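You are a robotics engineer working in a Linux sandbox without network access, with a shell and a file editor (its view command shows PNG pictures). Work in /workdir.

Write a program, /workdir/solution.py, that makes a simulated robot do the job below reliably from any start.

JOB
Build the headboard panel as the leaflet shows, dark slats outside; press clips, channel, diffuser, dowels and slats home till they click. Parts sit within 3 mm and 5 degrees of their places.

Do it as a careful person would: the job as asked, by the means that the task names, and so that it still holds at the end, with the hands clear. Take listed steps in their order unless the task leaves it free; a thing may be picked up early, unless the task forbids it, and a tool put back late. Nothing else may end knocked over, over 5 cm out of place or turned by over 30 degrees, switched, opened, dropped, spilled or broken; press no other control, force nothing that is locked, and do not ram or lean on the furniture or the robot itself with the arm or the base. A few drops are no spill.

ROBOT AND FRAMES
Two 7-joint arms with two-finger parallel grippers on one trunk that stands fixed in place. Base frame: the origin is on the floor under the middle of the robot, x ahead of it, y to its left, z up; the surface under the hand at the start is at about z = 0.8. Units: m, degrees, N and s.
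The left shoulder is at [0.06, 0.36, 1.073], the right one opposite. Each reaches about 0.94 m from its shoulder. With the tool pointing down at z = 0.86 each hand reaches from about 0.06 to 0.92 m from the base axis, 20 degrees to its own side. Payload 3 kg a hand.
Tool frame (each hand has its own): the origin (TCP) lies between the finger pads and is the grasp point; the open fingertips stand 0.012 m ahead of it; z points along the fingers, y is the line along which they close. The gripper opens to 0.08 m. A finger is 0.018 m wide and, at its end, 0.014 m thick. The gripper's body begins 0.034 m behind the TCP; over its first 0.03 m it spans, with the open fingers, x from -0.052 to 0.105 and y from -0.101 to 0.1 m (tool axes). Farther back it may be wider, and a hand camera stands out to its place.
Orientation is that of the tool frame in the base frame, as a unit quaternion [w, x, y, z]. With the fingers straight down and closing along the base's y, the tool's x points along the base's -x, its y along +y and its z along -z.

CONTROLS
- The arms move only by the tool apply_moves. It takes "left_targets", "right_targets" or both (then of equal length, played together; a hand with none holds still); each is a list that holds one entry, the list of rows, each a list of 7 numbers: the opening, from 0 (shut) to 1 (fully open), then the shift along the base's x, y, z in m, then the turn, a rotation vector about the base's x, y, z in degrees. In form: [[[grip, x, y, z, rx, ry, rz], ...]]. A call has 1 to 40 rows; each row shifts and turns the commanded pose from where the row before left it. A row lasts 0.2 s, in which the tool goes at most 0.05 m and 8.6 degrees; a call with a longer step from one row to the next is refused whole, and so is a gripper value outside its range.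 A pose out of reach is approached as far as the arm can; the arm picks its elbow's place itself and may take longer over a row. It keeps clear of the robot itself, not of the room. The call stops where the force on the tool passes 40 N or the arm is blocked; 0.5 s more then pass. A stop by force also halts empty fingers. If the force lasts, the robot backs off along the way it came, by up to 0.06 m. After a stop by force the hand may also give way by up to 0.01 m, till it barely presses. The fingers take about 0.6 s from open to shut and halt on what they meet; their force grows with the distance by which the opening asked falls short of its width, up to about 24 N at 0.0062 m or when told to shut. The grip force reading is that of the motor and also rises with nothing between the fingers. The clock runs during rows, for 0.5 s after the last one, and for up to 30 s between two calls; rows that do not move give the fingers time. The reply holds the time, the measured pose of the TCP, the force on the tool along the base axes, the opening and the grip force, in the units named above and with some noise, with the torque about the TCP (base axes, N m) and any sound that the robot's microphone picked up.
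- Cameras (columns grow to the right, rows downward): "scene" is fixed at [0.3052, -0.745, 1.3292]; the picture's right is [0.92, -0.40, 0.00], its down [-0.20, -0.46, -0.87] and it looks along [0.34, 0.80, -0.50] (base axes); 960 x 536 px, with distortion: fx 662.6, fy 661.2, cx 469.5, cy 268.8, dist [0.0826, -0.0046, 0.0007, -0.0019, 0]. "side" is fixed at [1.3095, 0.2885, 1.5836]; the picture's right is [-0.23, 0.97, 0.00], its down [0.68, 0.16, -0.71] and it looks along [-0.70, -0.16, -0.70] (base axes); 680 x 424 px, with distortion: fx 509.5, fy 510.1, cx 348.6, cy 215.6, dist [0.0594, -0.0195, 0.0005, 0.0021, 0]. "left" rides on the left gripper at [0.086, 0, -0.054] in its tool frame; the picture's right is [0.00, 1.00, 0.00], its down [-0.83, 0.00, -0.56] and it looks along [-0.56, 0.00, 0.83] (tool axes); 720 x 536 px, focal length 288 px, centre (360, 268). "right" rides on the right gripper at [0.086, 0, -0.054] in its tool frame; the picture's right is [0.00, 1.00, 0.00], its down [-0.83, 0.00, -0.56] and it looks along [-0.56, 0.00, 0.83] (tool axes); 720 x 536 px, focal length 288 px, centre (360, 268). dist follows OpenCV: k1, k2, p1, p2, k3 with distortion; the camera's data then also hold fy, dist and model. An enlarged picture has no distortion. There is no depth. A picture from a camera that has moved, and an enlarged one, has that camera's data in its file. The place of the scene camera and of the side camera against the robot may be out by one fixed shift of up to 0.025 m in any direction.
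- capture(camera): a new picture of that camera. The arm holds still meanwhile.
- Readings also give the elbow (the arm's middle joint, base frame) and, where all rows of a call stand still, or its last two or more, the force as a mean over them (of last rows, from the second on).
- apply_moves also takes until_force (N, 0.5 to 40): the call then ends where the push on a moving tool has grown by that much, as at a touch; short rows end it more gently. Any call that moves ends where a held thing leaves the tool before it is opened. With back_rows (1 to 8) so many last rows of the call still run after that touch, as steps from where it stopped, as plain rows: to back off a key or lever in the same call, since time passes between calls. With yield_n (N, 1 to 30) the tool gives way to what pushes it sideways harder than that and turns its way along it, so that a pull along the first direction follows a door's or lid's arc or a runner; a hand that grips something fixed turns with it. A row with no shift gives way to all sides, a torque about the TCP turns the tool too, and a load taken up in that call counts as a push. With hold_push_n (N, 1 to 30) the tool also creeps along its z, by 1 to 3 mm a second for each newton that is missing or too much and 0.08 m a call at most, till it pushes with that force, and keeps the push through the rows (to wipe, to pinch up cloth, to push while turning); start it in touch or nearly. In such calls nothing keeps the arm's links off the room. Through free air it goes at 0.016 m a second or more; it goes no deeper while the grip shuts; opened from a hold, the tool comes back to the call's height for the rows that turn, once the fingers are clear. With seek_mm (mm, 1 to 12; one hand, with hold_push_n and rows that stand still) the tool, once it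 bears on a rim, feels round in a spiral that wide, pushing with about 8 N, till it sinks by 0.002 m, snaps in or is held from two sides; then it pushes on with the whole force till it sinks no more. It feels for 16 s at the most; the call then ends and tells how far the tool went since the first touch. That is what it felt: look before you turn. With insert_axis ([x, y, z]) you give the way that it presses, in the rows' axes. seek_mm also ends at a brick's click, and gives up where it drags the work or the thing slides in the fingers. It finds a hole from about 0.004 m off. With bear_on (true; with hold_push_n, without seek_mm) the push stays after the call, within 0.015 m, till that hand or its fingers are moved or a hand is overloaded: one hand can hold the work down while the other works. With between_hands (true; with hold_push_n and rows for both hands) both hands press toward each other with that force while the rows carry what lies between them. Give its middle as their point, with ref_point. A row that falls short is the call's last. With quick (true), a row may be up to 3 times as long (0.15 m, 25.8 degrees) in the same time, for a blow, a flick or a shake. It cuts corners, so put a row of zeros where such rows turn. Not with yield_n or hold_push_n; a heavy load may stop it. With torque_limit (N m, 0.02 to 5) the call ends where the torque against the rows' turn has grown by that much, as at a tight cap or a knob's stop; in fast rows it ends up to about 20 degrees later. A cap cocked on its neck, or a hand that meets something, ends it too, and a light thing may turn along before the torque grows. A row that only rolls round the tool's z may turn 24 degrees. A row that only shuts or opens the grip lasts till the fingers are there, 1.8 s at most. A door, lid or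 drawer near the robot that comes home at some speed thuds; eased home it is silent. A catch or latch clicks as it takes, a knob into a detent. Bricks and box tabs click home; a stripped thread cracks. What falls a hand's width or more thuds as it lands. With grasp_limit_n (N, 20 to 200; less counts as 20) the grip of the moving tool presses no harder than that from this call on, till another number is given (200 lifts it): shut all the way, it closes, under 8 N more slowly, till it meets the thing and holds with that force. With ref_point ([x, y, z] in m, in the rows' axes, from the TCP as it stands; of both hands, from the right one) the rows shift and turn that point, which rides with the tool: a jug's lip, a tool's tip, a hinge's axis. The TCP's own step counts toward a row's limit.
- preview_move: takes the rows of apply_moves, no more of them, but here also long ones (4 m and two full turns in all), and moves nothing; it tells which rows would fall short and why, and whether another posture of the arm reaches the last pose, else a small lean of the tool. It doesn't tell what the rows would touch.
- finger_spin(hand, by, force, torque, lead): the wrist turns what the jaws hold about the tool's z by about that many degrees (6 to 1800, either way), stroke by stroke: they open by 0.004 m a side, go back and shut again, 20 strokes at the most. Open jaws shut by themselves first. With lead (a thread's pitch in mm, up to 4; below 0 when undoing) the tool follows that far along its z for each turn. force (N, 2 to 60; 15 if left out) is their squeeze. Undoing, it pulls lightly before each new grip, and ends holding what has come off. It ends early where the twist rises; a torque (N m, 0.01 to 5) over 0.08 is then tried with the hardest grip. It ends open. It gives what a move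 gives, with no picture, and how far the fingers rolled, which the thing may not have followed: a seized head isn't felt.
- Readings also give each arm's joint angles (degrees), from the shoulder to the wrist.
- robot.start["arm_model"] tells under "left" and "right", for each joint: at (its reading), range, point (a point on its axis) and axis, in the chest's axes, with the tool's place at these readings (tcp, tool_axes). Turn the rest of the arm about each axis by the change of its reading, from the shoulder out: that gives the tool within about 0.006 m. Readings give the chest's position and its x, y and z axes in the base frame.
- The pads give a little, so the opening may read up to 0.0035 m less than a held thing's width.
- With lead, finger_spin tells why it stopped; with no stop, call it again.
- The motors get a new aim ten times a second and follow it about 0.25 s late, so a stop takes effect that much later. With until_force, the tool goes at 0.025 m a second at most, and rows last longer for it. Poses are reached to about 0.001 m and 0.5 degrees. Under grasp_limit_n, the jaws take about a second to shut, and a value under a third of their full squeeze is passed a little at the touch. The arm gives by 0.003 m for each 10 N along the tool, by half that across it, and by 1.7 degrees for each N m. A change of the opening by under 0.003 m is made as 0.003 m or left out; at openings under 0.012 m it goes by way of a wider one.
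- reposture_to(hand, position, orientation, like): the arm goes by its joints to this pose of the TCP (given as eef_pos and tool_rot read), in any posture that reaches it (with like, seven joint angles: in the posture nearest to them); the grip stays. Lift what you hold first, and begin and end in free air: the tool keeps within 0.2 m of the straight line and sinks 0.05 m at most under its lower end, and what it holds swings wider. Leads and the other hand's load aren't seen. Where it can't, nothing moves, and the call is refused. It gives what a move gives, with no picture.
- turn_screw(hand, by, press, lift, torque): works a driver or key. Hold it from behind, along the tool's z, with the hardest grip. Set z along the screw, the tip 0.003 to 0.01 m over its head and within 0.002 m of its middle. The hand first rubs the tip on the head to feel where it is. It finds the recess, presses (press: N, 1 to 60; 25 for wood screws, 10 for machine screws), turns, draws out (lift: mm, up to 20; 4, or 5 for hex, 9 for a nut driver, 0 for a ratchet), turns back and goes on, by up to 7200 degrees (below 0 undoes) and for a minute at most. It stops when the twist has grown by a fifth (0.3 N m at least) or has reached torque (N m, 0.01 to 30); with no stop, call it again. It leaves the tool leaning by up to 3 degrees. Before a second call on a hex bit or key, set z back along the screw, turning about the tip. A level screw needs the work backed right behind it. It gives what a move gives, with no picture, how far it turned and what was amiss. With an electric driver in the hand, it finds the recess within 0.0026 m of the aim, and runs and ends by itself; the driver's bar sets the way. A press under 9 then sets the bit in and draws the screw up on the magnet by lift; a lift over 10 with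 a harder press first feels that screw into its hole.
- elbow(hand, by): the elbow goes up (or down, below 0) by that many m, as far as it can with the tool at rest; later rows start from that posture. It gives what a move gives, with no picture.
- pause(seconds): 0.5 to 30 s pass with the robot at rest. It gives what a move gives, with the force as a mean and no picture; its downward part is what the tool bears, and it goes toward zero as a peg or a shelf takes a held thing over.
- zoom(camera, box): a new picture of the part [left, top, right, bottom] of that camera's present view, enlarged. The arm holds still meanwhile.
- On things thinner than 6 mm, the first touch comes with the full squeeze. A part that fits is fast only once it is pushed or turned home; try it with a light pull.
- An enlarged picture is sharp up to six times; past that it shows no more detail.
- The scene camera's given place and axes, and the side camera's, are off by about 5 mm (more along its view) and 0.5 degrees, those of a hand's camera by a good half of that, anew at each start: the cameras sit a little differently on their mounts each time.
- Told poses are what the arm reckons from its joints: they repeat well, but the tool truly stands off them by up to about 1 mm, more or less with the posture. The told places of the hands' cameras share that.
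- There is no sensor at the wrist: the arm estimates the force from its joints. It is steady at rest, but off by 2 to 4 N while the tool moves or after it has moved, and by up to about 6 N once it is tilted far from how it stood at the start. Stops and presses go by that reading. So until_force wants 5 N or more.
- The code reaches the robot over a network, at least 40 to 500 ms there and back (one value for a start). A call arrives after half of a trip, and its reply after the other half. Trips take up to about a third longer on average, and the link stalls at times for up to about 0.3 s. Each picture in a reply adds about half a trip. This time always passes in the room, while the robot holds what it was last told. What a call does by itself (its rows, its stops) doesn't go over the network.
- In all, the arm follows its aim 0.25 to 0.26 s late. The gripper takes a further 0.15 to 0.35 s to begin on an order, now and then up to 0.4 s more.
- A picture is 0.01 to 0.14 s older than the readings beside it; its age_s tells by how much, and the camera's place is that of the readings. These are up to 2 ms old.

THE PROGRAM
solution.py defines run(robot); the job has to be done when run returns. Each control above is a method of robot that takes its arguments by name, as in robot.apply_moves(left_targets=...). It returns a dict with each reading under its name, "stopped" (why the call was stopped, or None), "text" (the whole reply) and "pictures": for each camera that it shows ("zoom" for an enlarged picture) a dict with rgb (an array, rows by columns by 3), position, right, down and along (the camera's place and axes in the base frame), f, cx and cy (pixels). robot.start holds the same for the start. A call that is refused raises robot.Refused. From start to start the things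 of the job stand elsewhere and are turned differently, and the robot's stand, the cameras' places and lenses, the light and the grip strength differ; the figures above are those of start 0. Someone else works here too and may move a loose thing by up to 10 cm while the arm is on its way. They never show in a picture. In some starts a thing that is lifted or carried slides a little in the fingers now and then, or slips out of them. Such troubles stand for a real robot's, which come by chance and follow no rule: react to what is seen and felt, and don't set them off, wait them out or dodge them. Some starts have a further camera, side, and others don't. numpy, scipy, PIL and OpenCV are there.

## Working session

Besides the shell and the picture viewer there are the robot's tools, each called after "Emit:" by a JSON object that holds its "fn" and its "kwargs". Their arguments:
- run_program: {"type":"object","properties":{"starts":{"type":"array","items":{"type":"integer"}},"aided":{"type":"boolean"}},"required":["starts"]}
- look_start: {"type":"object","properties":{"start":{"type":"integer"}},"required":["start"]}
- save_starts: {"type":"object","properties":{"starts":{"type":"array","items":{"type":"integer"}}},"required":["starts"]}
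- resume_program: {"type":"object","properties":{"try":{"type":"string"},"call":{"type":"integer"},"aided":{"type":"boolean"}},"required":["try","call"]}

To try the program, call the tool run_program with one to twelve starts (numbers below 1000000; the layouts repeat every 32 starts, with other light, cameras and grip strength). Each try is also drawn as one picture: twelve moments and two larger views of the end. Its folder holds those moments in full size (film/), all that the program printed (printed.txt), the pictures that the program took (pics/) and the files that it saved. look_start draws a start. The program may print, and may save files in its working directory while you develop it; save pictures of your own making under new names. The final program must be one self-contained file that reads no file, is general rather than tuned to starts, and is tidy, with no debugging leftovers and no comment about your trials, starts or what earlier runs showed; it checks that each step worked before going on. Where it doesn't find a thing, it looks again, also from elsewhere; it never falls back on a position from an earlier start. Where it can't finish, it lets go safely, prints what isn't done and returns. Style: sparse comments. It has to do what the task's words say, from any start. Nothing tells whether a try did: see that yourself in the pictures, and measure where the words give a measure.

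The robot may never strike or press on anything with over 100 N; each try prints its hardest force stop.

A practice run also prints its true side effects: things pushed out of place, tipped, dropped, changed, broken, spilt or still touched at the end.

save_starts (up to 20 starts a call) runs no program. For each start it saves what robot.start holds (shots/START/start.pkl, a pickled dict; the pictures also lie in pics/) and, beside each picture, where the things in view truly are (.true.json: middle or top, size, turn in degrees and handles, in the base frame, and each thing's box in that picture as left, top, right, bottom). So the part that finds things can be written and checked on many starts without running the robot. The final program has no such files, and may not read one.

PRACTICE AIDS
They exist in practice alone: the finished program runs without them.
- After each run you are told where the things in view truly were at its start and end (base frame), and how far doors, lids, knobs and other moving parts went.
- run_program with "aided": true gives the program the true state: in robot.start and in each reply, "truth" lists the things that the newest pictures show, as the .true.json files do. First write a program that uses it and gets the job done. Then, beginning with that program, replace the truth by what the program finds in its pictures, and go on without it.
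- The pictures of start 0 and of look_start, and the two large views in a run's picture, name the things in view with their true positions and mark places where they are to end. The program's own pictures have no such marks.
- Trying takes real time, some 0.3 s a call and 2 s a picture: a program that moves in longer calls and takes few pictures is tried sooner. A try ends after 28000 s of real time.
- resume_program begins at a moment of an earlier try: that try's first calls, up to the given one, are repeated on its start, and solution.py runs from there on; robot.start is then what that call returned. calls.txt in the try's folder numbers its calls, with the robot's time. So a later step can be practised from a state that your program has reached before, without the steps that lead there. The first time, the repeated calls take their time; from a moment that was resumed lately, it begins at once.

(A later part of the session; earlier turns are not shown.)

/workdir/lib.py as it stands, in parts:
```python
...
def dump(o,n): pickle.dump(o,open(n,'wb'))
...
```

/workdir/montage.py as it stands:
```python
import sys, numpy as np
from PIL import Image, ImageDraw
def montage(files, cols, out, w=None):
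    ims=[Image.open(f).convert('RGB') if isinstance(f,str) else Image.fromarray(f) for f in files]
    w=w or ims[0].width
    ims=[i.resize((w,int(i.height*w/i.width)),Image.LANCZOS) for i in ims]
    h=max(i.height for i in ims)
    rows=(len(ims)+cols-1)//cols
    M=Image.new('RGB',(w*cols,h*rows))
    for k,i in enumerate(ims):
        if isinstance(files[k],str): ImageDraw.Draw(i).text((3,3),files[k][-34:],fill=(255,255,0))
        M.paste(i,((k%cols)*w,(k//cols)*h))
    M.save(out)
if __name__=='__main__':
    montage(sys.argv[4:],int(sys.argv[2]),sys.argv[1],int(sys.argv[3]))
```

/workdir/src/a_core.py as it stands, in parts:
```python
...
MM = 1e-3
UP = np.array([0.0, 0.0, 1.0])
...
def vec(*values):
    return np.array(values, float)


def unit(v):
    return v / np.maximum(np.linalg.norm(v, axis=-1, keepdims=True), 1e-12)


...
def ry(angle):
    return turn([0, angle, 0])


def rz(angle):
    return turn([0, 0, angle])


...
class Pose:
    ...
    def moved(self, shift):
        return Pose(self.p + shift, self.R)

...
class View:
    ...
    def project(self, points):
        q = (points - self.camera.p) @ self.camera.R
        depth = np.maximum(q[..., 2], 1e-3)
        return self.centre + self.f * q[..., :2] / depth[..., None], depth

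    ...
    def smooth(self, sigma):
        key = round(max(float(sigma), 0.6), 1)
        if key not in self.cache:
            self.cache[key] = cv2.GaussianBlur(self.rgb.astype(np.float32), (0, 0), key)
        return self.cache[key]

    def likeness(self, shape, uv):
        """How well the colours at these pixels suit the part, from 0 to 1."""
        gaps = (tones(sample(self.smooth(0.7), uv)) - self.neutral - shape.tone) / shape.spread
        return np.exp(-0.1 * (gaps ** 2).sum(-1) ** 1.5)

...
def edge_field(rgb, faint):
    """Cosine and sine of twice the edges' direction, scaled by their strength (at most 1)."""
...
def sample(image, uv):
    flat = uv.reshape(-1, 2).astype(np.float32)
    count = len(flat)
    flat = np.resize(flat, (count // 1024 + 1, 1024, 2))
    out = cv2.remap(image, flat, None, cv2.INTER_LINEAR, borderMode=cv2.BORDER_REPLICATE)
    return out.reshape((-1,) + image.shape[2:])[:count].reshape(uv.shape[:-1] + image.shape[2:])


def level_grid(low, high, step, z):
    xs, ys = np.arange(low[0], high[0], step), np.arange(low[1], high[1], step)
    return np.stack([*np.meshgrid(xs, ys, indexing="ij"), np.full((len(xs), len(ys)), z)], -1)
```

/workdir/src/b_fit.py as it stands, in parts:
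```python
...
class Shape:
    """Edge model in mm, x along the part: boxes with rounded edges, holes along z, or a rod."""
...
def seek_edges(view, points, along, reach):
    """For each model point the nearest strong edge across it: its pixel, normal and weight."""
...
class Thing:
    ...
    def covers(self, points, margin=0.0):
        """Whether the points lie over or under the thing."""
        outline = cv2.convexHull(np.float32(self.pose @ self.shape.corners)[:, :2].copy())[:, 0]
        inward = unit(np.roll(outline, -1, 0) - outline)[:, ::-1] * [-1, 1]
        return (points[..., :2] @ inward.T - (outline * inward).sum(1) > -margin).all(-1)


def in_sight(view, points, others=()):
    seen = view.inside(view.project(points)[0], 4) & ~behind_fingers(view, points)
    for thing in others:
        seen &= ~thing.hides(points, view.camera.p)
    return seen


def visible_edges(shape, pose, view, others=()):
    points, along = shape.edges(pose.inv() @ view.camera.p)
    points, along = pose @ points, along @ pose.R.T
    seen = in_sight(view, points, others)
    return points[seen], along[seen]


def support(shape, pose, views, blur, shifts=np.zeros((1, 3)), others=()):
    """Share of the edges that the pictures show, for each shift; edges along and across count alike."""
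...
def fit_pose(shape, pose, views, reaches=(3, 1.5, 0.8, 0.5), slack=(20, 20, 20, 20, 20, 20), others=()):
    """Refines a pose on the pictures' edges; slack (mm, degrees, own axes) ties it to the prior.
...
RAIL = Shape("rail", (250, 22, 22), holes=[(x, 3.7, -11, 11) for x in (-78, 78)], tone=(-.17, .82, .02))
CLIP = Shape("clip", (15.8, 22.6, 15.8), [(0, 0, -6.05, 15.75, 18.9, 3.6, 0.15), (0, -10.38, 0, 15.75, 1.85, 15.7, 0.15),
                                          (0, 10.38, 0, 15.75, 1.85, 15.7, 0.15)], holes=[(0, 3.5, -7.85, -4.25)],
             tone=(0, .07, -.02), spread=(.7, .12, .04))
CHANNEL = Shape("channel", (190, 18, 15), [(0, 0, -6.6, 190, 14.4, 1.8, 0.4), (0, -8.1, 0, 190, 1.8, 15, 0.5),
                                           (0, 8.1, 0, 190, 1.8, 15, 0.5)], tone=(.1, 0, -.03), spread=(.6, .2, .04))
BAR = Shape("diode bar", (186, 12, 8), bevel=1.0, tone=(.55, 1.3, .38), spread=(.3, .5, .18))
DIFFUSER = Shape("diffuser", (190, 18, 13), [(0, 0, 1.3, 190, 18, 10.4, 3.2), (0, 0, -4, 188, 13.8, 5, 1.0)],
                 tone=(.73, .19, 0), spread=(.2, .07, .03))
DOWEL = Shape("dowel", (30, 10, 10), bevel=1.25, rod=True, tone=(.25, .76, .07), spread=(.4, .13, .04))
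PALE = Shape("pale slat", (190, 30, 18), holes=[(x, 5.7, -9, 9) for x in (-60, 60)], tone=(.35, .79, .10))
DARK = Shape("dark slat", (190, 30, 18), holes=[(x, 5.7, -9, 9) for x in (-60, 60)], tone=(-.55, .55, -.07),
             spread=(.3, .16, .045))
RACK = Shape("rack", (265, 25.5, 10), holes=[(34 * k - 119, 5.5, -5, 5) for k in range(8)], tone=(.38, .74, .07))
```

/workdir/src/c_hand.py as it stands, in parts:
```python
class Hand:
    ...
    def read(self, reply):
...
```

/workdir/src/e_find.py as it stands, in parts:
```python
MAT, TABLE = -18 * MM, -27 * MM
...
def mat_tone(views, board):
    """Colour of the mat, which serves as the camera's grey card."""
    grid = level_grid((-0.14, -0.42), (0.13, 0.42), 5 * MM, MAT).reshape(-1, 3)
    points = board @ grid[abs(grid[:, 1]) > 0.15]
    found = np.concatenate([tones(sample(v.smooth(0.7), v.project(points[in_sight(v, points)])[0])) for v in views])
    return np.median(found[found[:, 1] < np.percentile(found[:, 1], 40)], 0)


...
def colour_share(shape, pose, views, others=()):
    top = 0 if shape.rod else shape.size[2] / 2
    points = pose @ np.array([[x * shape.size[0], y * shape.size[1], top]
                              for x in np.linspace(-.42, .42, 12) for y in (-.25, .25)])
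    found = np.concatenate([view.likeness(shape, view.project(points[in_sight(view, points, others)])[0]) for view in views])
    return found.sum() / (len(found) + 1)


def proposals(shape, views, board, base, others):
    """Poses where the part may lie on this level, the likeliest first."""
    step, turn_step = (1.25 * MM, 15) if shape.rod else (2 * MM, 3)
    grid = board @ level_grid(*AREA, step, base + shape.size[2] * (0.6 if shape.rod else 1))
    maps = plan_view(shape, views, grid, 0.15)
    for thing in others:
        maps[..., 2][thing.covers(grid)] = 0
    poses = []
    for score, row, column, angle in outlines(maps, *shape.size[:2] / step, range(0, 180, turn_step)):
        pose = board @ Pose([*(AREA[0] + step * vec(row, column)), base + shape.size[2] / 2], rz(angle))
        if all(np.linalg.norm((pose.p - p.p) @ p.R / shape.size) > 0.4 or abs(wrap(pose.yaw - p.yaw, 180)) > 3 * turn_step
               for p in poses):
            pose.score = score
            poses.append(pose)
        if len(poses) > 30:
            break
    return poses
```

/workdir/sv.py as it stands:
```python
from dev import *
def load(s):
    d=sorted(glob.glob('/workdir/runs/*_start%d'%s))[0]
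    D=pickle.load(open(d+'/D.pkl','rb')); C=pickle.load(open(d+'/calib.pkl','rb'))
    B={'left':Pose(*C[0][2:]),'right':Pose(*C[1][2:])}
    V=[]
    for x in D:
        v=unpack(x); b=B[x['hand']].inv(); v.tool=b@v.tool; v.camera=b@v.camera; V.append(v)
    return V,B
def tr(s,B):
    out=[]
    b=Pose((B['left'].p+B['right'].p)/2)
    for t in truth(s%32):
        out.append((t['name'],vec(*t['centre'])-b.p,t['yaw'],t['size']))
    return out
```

View /workdir/m.png

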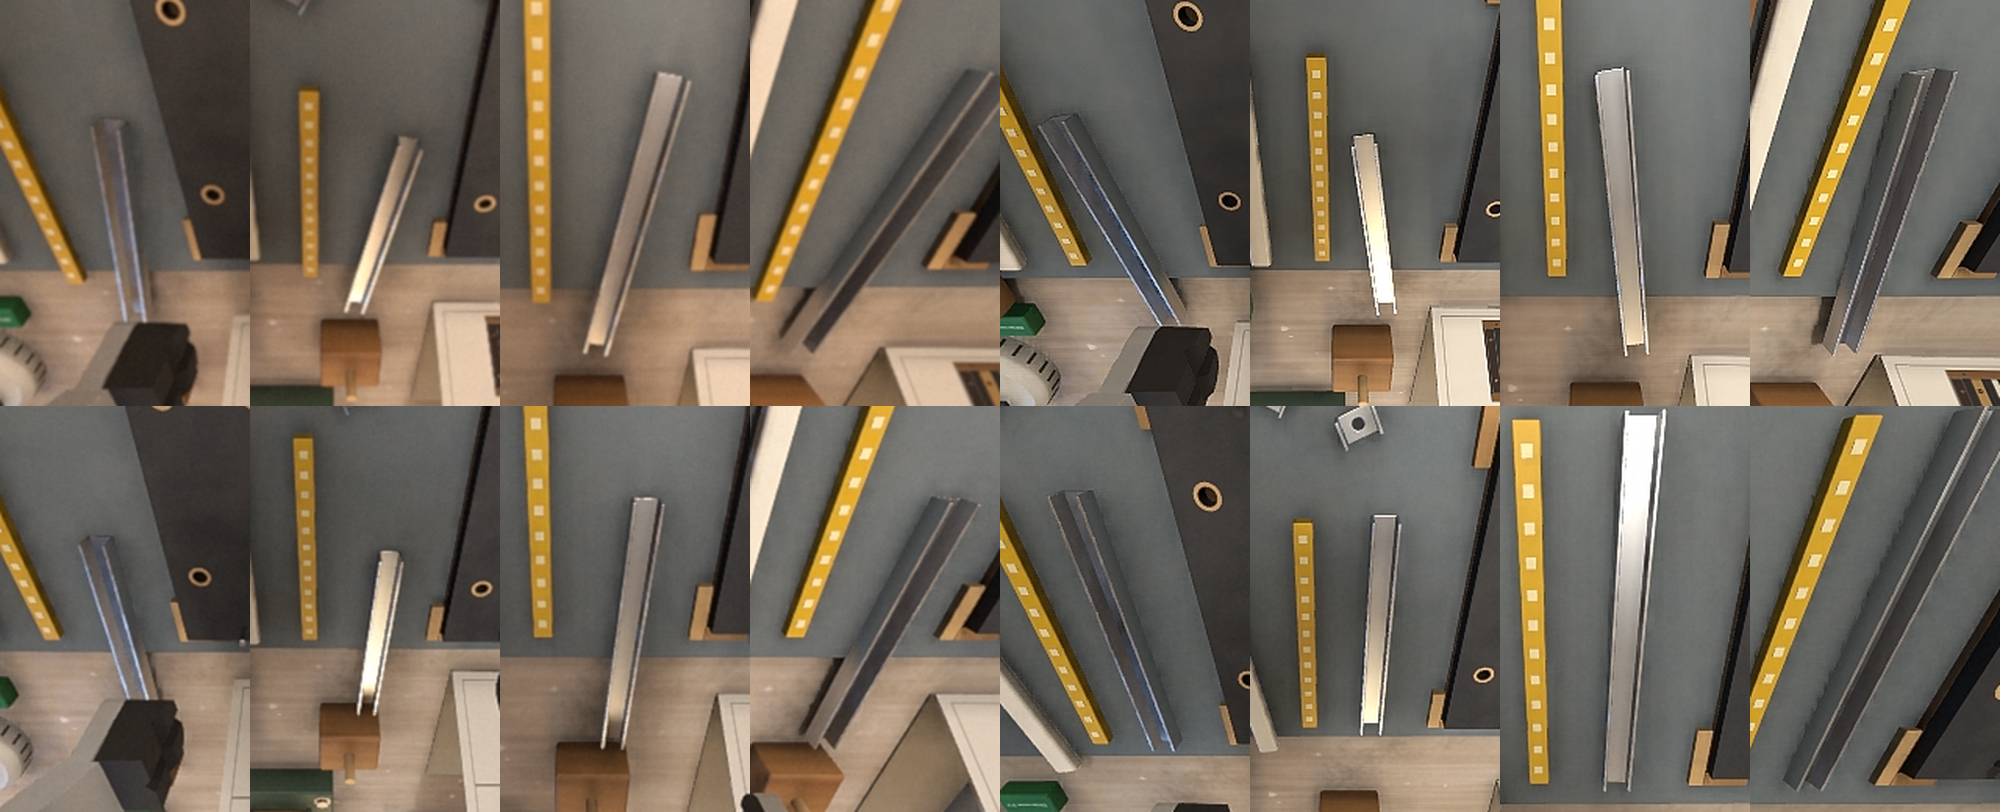

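```bash
cd /workdir && python3 - <<'E'
s=open('src/e_find.py').read()
s=s.replace("            pose.score = score\n","")
s+='''def lattice(*ranges):
    return np.stack(np.meshgrid(*ranges), -1).reshape(-1, len(ranges))


def steps(reach, step):
    return np.arange(-int(reach / step), int(reach / step) + 1) * step


def near(things, pose, distance):
    return [t for t in things if t.covers(pose.p, distance)]


def best_views(shape, pose, views, others, count=4):
    points = pose @ (shape.corners * [0.9, 0.5, 0] + UP * shape.size[2] * 0.3)
    worth = [in_sight(v, points, others).mean() * unit(v.camera.p - pose.p)[2] ** 2 for v in views]
    return [views[k] for k in np.argsort(worth)[::-1][:count] if worth[k] > 0.4 * max(worth)]


def refine(shape, pose, views, others):
    """The pose fitted to the survey's pictures, and how well they bear it out."""
    others = near(others, pose, shape.size[0] / 2 + 0.03)
    views = best_views(shape, pose, views, others)
    if not views:
        return pose, 0.0
    shifts = MM * lattice(steps(6, 2), steps(3, 1.5), steps(6, 2)) @ pose.R.T
    tries = [Pose(pose.p, rz(angle) @ pose.R) for angle in steps(1, 1) * (5 if shape.rod else 1.2)]
    scores = np.array([support(shape, p, views, 1.5 * MM, shifts, others) for p in tries])
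    k, n = np.unravel_index(scores.argmax(), scores.shape)
    pose = tries[k].moved(shifts[n])
    slack = (5, 5, 5, 0.01, 15, 10) if shape.rod else (5, 5, 5, 4, 4, 3)
    pose = fit_pose(shape, pose, views, (3, 1.5, 1), slack, others)[0]
    return pose, support(shape, pose, views, MM, others=others)[0] * min(colour_share(shape, pose, views, others) / 0.65, 1)


'''
open('src/e_find.py','w').write(s)
E
cat > t.py <<'E'
from sv import *
import time
SH={'rail':RAIL,'bar':BAR,'light':CHANNEL,'diffuser':DIFFUSER,'dowel':DOWEL,'pale':PALE,'clip':CLIP}
I=Pose([0,0,0])
for s in map(int,sys.argv[1:]):
    V,B=load(s); T=tr(s,B); t=time.time()
    for W in (V[:5],V[5:]):
        n=mat_tone(W,I)
        for v in W: v.neutral=n
    things=[]; line=''
    for sh,n in ((RACK,1),(RAIL,2),(PALE,2),(DARK,2),(BAR,1),(DIFFUSER,1),(CHANNEL,1)):
        R=[]
        for base in (MAT,TABLE):
            R+=[refine(sh,p,V,things) for p in proposals(sh,V,I,base,things)[:n+3]]
        R.sort(key=lambda r:-r[1]); got=[]; rest=0
        for p,q in R:
            if any(t_.covers(p.p) for t_ in things): continue
            if len(got)<n:
                things.append(Thing(sh,p)); got.append(q)
                e=[np.linalg.norm(x[1]-p.p) for x in T if SH[[k for k in SH if k in x[0].split()][0]] is sh]
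                if e and min(e)>.003 and not (sh is PALE and min(e)>.04): line+='ERR(%.0f)'%(min(e)*1e3)
            else: rest=max(rest,q)
        line+='%s %s|%.2f  '%(sh.name[:4],' '.join('%.2f'%q for q in got),rest)
    print(s,line,'%.0fs'%(time.time()-t),flush=True)
    pickle.dump([(t.shape.name,t.pose.p,t.pose.R) for t in things],open('/tmp/long%d.pkl'%s,'wb'))
E
(python3 t.py 32 33 34 35 36 37 38 39 >/tmp/a & python3 t.py 40 41 42 43 44 45 46 47 > /tmp/b; wait; cat /tmp/a /tmp/b)
```

```text
32 rack 0.96|0.40  rail 0.91 0.87|0.24  pale 0.93 0.92|0.17  dark 0.89 0.87|0.00  diod 0.90|0.31  diff 0.86|0.59  chan 0.83|0.60   19s
33 rack 0.96|0.40  rail 0.91 0.87|0.19  pale 0.92 0.85|0.00  dark 0.89 0.86|0.00  diod 0.87|0.38  diff 0.86|0.48  chan 0.76|0.60   20s
34 rack 0.95|0.41  rail 0.93 0.88|0.25  pale 0.94 0.88|0.00  dark 0.93 0.91|0.00  diod 0.90|0.43  diff 0.86|0.55  chan 0.83|0.62   17s
35 rack 0.95|0.43  rail 0.92 0.87|0.29  pale 0.93 0.87|0.00  dark 0.92 0.88|0.00  diod 0.89|0.44  diff 0.87|0.63  chan 0.83|0.63   17s
36 rack 0.97|0.48  rail 0.92 0.88|0.36  pale 0.94 0.93|0.00  dark 0.94 0.89|0.00  diod 0.88|0.30  diff 0.85|0.60  chan 0.80|0.61   15s
37 rack 0.96|0.48  rail 0.93 0.88|0.29  pale 0.94 0.93|0.00  dark 0.94 0.89|0.00  diod 0.92|0.36  diff 0.86|0.51  chan 0.82|0.63   16s
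38 rack 0.96|0.41  rail 0.94 0.89|0.24  pale 0.93 0.86|0.00  dark 0.94 0.88|0.00  diod 0.91|0.34  diff 0.86|0.52  chan 0.85|0.72   17s
39 rack 0.96|0.44  rail 0.93 0.87|0.33  pale 0.94 0.93|0.00  dark 0.93 0.88|0.00  diod 0.90|0.37  diff 0.86|0.50  chan 0.78|0.61   17s
40 rack 0.97|0.46  rail 0.94 0.88|0.23  pale 0.95 0.94|0.00  dark 0.94 0.89|0.00  diod 0.88|0.22  diff 0.86|0.63  chan 0.84|0.56   19s
41 rack 0.96|0.45  rail 0.93 0.87|0.36  pale 0.94 0.93|0.00  dark 0.94 0.88|0.00  diod 0.89|0.35  diff 0.85|0.56  chan 0.82|0.71   22s
42 rack 0.96|0.39  rail 0.94 0.88|0.27  pale 0.94 0.87|0.19  dark 0.94 0.88|0.00  diod 0.89|0.34  diff 0.84|0.62  chan 0.84|0.59   17s
43 rack 0.96|0.39  rail 0.92 0.88|0.25  pale 0.93 0.89|0.00  dark 0.94 0.88|0.00  diod 0.88|0.33  diff 0.84|0.44  chan 0.82|0.69   18s
44 rack 0.96|0.41  rail 0.94 0.89|0.36  pale 0.93 0.92|0.17  dark 0.93 0.88|0.00  diod 0.90|0.29  diff 0.86|0.50  chan 0.83|0.65   17s
45 rack 0.96|0.47  rail 0.92 0.88|0.00  pale 0.93 0.85|0.00  dark 0.94 0.88|0.00  diod 0.91|0.33  diff 0.86|0.53  chan 0.82|0.54   14s
46 rack 0.96|0.41  rail 0.92 0.88|0.24  pale 0.92 0.92|0.00  dark 0.88 0.87|0.00  diod 0.90|0.15  ERR(4)diff 0.84|0.46  chan 0.83|0.65   18s
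47 rack 0.96|0.41  rail 0.94 0.90|0.21  pale 0.94 0.90|0.22  dark 0.94 0.87|0.00  diod 0.91|0.33  diff 0.86|0.60  chan 0.83|0.56   14s
```

```bash
cd /workdir && cat > t2.py <<'E'
from sv import *
V,B=load(36)
BO=Shape('b',(240,250,18))
def fitdims(make,x0,views):
    x=np.array(x0,float)
    for reach in (3,2,1,1):
        sh,p=make(x); data=[]
        for v in views:
            P,T=visible_edges(sh,p,v,OTH)
            if len(P)<5: continue
            data.append((v,sh.rows,*seek_edges(v,P,T,reach*MM),P))
    return x
ims=[]
for z in (-18,-8,0):
    row=[]
    for (cx,cy,vi) in ((-.12,.12,6),(-.12,-.12,1),(.12,.12,7),(.12,-.12,2)):
        g=level_grid((cx-.05,cy-.05),(cx+.05,cy+.05),.25*MM,z*MM); v=V[vi]
        im=sample(v.smooth(.6),v.project(g)[0]).astype(np.uint8)
        for k in range(0,400,40): im[k,::4]=255; im[::4,k]=255
        im[200,:]=(255,0,255); im[:,200]=(255,0,255)
        ims.append(im[:400,:400])
    print([np.round(V[i].camera.p*1e3) for i in (6,1,7,2)])
montage(ims,4,'m.png',400)
E
python3 t2.py
```

```text
[array([-171.,  219.,  251.]), array([-168., -220.,  251.]), array([-26., 219., 251.]), array([ -24., -221.,  251.])]
[array([-171.,  219.,  251.]), array([-168., -220.,  251.]), array([-26., 219., 251.]), array([ -24., -221.,  251.])]
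[array([-171.,  219.,  251.]), array([-168., -220.,  251.]), array([-26., 219., 251.]), array([ -24., -221.,  251.])]
```

View /workdir/m.png

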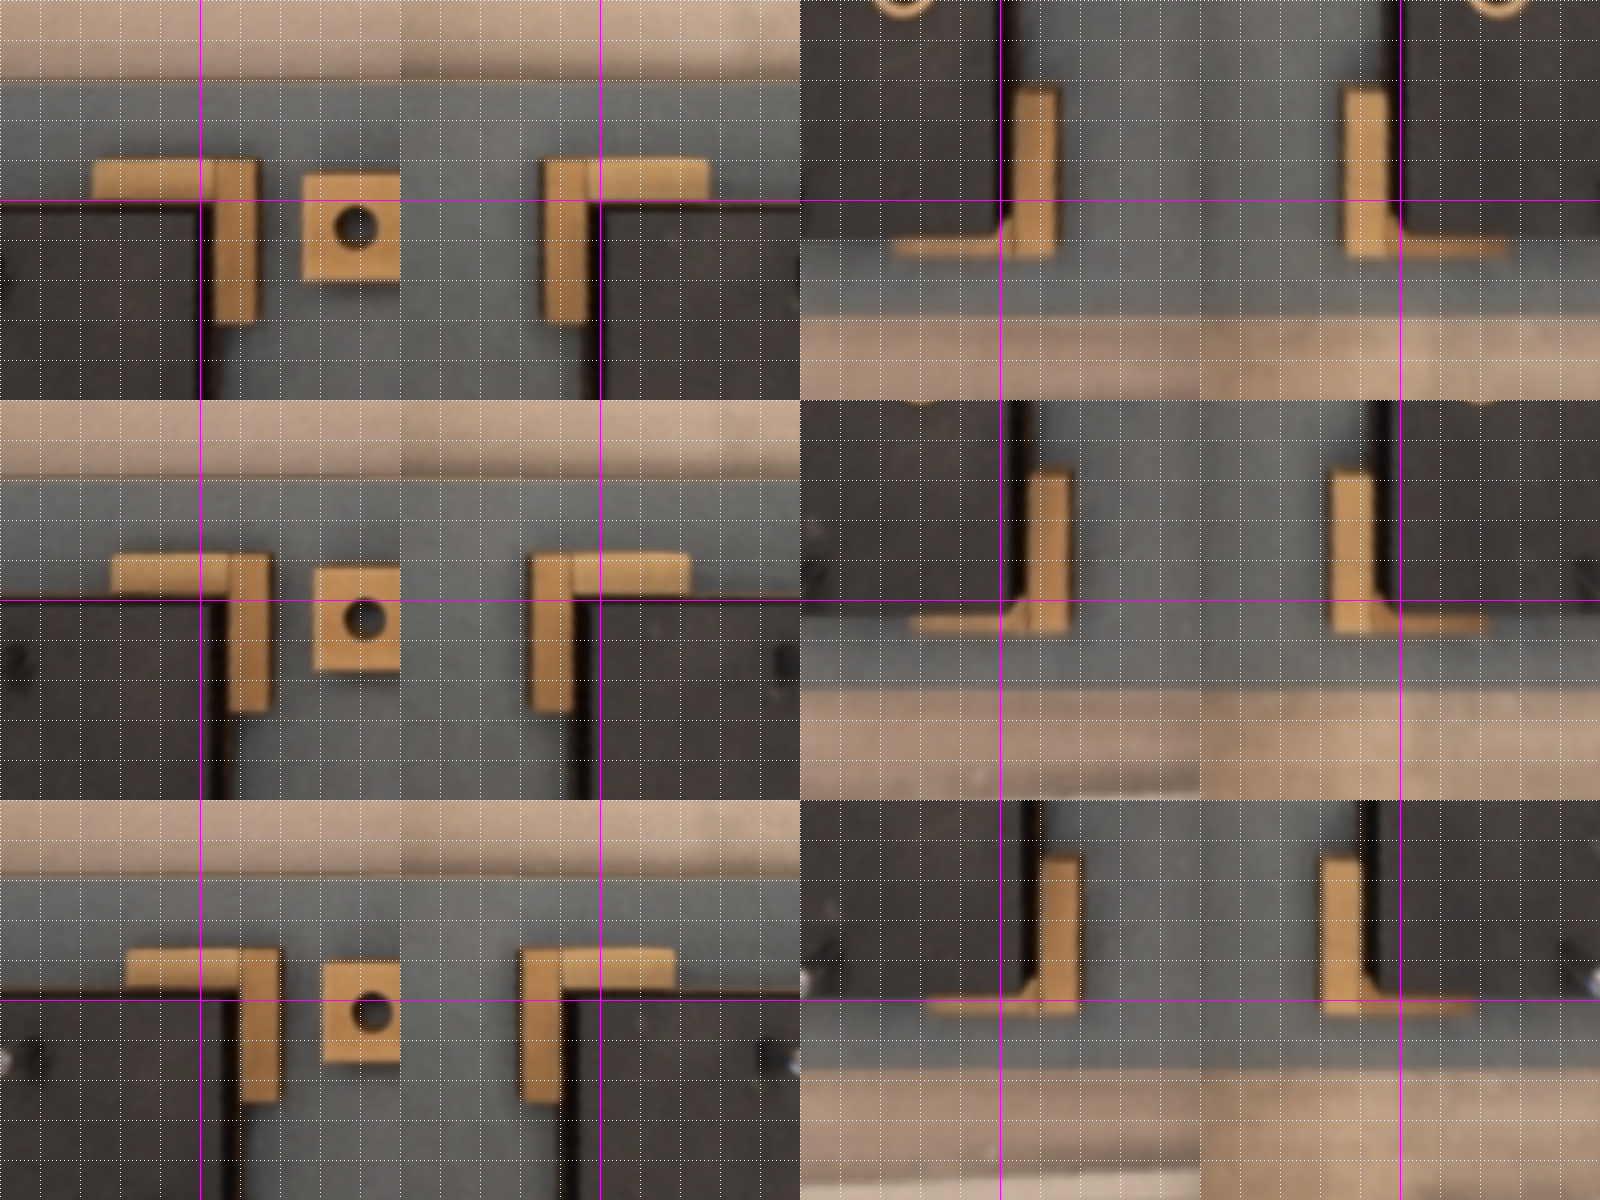

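```bash
cd /workdir && cat >> src/e_find.py <<'E'
def fixtures(board):
    """The board, the jig's corners and the mat."""
    boxes = [(0, 0, -9, 240, 250, 18), (-5, 0, -22.5, 290, 850, 9)]
    for x, y in lattice((-1, 1), (-1, 1)):
        boxes += [(111 * x, 131 * y, -15, 40, 10, 6), (126 * x, 111 * y, -15, 10, 30, 6)]
    return [Thing(Shape("fixture", box[3:]), board @ Pose(MM * vec(*box[:3]))) for box in boxes]


E
cat > t.py <<'E'
from sv import *
import time
I=Pose([0,0,0]); NM={s.name:s for s in (RACK,RAIL,PALE,DARK,BAR,DIFFUSER,CHANNEL)}
for s in map(int,sys.argv[1:]):
    V,B=load(s); T=[x for x in tr(s,B) if 'dowel' in x[0]]; t=time.time()
    for W in (V[:5],V[5:]):
        n=mat_tone(W,I)
        for v in W: v.neutral=n
    F=fixtures(I); things=[Thing(NM[n],Pose(p,R)) for n,p,R in pickle.load(open('/tmp/long%d.pkl'%s,'rb'))]+F[:1]+F[2:]
    R=[]
    for base in (MAT,TABLE):
        P=proposals(DOWEL,V,I,base,things); R+=[(*refine(DOWEL,p,V,things),k) for k,p in enumerate(P[:16])]
    rack=things[0]
    for x,*_ in RACK.holes: R.append((*refine(DOWEL,rack.pose@Pose([x,0,.010],ry(90)),V,things),-1))
    R.sort(key=lambda r:-r[1]); got=[]; line=''
    for p,q,k in R:
        if q<.45 or any(np.linalg.norm(p.p-g.p)<.008 for g in got): continue
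        got.append(p); e=min(np.linalg.norm(x[1]-p.p) for x in T)
        line+='%.2f/%d(%s) '%(q,k,'%.1f'%(e*1e3) if e<.004 else 'X %d,%d,%d'%tuple(p.p*1e3))
    miss=[np.round(x[1]*1e3) for x in T if min(np.linalg.norm(x[1]-p.p) for p in got)>.004]
    print(s,line,'MISS %s'%miss if miss else '','%.0fs'%(time.time()-t),flush=True)
E
(python3 t.py 32 33 34 35 36 37 38 39 >/tmp/a & python3 t.py 40 41 42 43 44 45 46 47 > /tmp/b; wait; cat /tmp/a /tmp/b)
```

```text
32 0.84/2(0.7) 0.83/7(1.0) 0.81/3(1.2) 0.80/0(0.5) 0.80/6(0.9) 0.78/1(1.4) 0.73/6(1.1) 0.67/5(3.1)   3s
33 0.82/7(0.8) 0.81/3(0.6) 0.80/4(0.8) 0.80/0(0.3) 0.78/5(0.8) 0.76/6(0.8) 0.75/5(0.3) 0.75/1(0.5)   3s
34 0.86/4(0.4) 0.84/3(0.5) 0.83/5(0.6) 0.82/0(1.7) 0.81/3(0.7) 0.79/1(0.8) 0.79/6(0.8) 0.70/-1(0.5) 0.46/14(X 256,-200,-6)   3s
35 0.84/0(1.5) 0.83/4(1.4) 0.81/2(2.3) 0.80/2(2.1) 0.79/1(1.8) 0.77/1(2.1) 0.76/7(2.0) 0.72/7(2.6) 0.52/8(X 260,116,-14) 0.47/-1(X -120,227,4) 0.46/8(X 274,121,-24) 0.45/-1(X -119,196,3)   3s
36 0.86/1(0.4) 0.84/0(0.4) 0.84/6(0.4) 0.81/4(0.9) 0.80/0(0.5) 0.77/3(1.2) 0.77/7(0.2) 0.71/3(2.8) 0.56/12(X 257,-215,-8) 0.48/11(X 257,-183,-11) 0.46/9(X 257,-199,-8) 0.46/12(X 263,-215,-17)   3s
37 0.86/0(0.9) 0.84/0(0.8) 0.80/4(1.8) 0.80/5(X -171,-88,-9) 0.79/6(1.0) 0.78/3(1.3) 0.78/2(2.1) 0.76/1(1.8) 0.76/7(1.1) 0.47/8(X 256,-200,-6)   3s
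38 0.88/2(X -118,428,-21) 0.83/3(0.2) 0.80/1(0.4) 0.80/4(0.5) 0.80/5(0.8) 0.78/6(0.3) 0.76/4(1.8) 0.75/1(0.8)  MISS [array([-119.,  427.,  -13.])] 3s
39 0.87/0(0.7) 0.87/1(1.0) 0.82/4(0.4) 0.81/6(1.5) 0.80/2(0.2) 0.78/5(0.7) 0.74/3(0.3) 0.51/14(X 250,139,-18) 0.47/12(X 255,-202,-6) 0.47/15(X 238,134,-8)  MISS [array([-155.,  -21.,  -15.])] 3s
40 0.89/1(0.9) 0.83/1(1.2) 0.82/3(0.6) 0.79/4(0.9) 0.79/0(1.1) 0.79/4(1.9) 0.78/7(0.9) 0.75/5(1.0) 0.51/12(X 256,-204,-6) 0.46/10(X -169,264,-32)   3s
41 0.86/0(1.3) 0.83/5(1.2) 0.81/1(0.6) 0.80/3(0.6) 0.79/6(1.1) 0.77/2(1.1) 0.75/4(1.6) 0.72/7(0.3) 0.49/14(X 254,-205,-4)   3s
42 0.82/7(1.5) 0.80/3(1.3) 0.79/2(1.7) 0.78/1(1.2) 0.77/0(0.9) 0.75/2(0.9) 0.74/3(0.9) 0.73/4(0.6) 0.48/13(X 130,442,-21)   3s
43 0.85/1(1.2) 0.85/0(1.9) 0.82/5(0.8) 0.80/2(0.6) 0.80/0(0.4) 0.78/6(0.9) 0.76/7(1.6) 0.75/1(1.1) 0.51/15(X 56,443,-11)   3s
44 0.83/4(2.1) 0.83/2(1.0) 0.82/6(1.8) 0.80/5(1.7) 0.80/6(1.3) 0.78/2(2.4) 0.78/0(1.6) 0.76/4(2.5) 0.52/8(X 266,137,-16) 0.47/10(X 270,-181,-14) 0.46/10(X 258,136,-12)   3s
45 0.85/6(0.8) 0.84/4(1.0) 0.84/2(0.8) 0.82/5(0.7) 0.81/7(0.9) 0.81/7(0.9) 0.78/6(0.7) 0.75/5(0.4) 0.54/8(X 249,130,-9) 0.46/13(X 240,132,-10)   3s
46 0.87/5(0.7) 0.82/0(0.7) 0.81/4(0.6) 0.80/3(1.5) 0.80/6(1.3) 0.79/5(0.7) 0.77/3(1.4) 0.76/7(0.9)   3s
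47 0.86/2(0.8) 0.84/3(0.5) 0.82/1(1.3) 0.82/4(1.0) 0.81/2(X -163,137,-32) 0.81/1(0.9) 0.79/5(0.9) 0.79/0(0.5) 0.76/3(0.7) 0.46/-1(X -113,153,-12)   3s/workdir/solution.py:224: RuntimeWarning: invalid value encountered in sqrt
  image = view.smooth(2 ** (round(2 * np.log2(sigma)) / 2))
/workdir/solution.py:224: RuntimeWarning: invalid value encountered in sqrt
  image = view.smooth(2 ** (round(2 * np.log2(sigma)) / 2))
```

```bash
cd /workdir && cat > t.py <<'E'
from sv import *
import time
I=Pose([0,0,0]); NM={s.name:s for s in (RACK,RAIL,PALE,DARK,BAR,DIFFUSER,CHANNEL)}
ims=[]
for s in map(int,sys.argv[1:]):
    V,B=load(s); T=[x for x in tr(s,B) if 'clip' in x[0]]; t=time.time()
    for W in (V[:5],V[5:]):
        n=mat_tone(W,I)
        for v in W: v.neutral=n
    F=fixtures(I); things=[Thing(NM[n],Pose(p,R)) for n,p,R in pickle.load(open('/tmp/long%d.pkl'%s,'rb'))]+F[:1]+F[2:]
    step=1.5*MM; grid=level_grid(*AREA,step,MAT+6*MM); tot=0; wt=1e-3
    for v in V:
        uv=v.project(grid)[0]; seen=in_sight(v,grid.reshape(-1,3)[::1]).reshape(grid.shape[:2])*unit(v.camera.p-grid)[...,2]**6
        a,b=edge_field(v.smooth(1.0),.15); like=v.likeness(CLIP,uv)
        m=sample(np.dstack([a,b,np.hypot(a,b)]),uv)*like[...,None]
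        for th in things: m[th.covers(grid,2*MM)]=0
        m=cv2.GaussianBlur(m,(0,0),5)
        tot=tot+seen*(m[...,2]-np.hypot(m[...,0],m[...,1])); wt=wt+seen
    sc=tot/wt; pk=(sc==ndi.maximum_filter(sc,13))&(sc>.05); P=grid[pk][np.argsort(-sc[pk])]; Q=np.sort(sc[pk])[::-1]
    line=''
    for p,q in zip(P[:7],Q):
        e=min(np.linalg.norm((x[1]-p)[:2]) for x in T)
        line+='%.2f(%s) '%(q,'%.1f'%(e*1e3) if e<.012 else 'X %d,%d'%tuple(p[:2]*1e3))
    print(s,line,flush=True)
    for x in T:
        v=max(V,key=lambda v:unit(v.camera.p-x[1])[2]*in_sight(v,x[1][None])[0]); u=v.project(x[1])[0].astype(int)+40
        ims.append(cv2.copyMakeBorder(v.rgb,40,40,40,40,0)[u[1]-35:u[1]+35,u[0]-35:u[0]+35])
montage(ims,8,'m%d.png'%s,200)
E
(python3 t.py 32 33 34 35 36 37 38 39 >/tmp/a & python3 t.py 40 41 42 43 44 45 46 47 > /tmp/b; wait; cat /tmp/a /tmp/b); python3 montage.py m.png 1 1600 m39.png m47.png; rm m39.png m47.png
```

```text
32 0.66(5.8) 0.51(X 220,-372) 0.48(9.4) 0.46(X 232,-340) 0.41(9.0) 0.39(X 209,-82) 0.38(X 211,220) 
33 0.66(5.6) 0.60(6.2) 0.52(X 218,-372) 0.40(X 212,-111) 0.40(X 208,-627) 0.35(X 218,191) 0.34(X 218,40) 
34 0.56(5.0) 0.56(2.7) 0.49(X 218,-370) 0.44(X 229,-346) 0.38(X 176,-60) 0.36(X 205,239) 0.35(X 278,-402) 
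35 0.61(7.2) 0.57(4.6) 0.53(X 220,-376) 0.40(X 196,-111) 0.36(X 209,190) 0.35(X 115,313) 0.34(X 268,-399) 
36 0.68(3.4) 0.62(3.7) 0.60(X 218,-372) 0.45(X 211,-625) 0.40(X 194,-100) 0.38(X 184,202) 0.34(X 179,304) 
37 0.62(7.2) 0.60(2.5) 0.51(X 220,-370) 0.46(X 232,-340) 0.43(X 212,-123) 0.38(X 223,178) 0.38(X 214,-625) 
38 0.65(3.9) 0.60(3.1) 0.54(X 218,-367) 0.37(X 209,131) 0.33(X 203,283) 0.32(X 103,416) 0.31(X 196,383) 
39 0.61(5.4) 0.61(6.8) 0.48(X 220,-372) 0.41(X 190,-94) 0.40(X 209,-627) 0.39(X 191,310) 0.36(X 196,208) 
40 0.66(3.2) 0.64(4.9) 0.53(X 218,-376) 0.44(X 188,-109) 0.40(X 209,-625) 0.38(X 250,-379) 0.38(X 182,191) 
41 0.61(5.1) 0.57(1.9) 0.56(X 218,-372) 0.41(X 206,-115) 0.40(X 209,-627) 0.36(X 190,184) 0.34(X 179,286) 
42 0.60(2.9) 0.57(8.1) 0.50(X 220,-366) 0.38(X 272,-400) 0.34(X 221,106) 0.33(X 221,-45) 0.32(X 209,257) 
43 0.65(0.8) 0.65(5.2) 0.46(X 220,-364) 0.39(X 209,164) 0.37(X 205,-136) 0.33(X 278,-400) 0.32(X 209,266) 
44 0.56(3.9) 0.56(3.9) 0.50(X 218,-375) 0.39(X 227,-94) 0.36(X 190,307) 0.36(X 202,206) 0.33(X 217,55) 
45 0.65(8.2) 0.65(5.8) 0.52(X 220,-372) 0.40(X 194,-97) 0.38(X 196,205) 0.36(X 190,307) 0.31(X 197,53) 
46 0.63(4.9) 0.61(5.7) 0.55(X 220,-369) 0.38(X 212,-625) 0.36(X 197,164) 0.35(X 200,-135) 0.32(X 59,352) 
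47 0.65(3.4) 0.55(3.4) 0.53(X 220,-381) 0.40(X 196,170) 0.39(X 191,-132) 0.32(X 193,271) 0.31(X 278,-402) 
```

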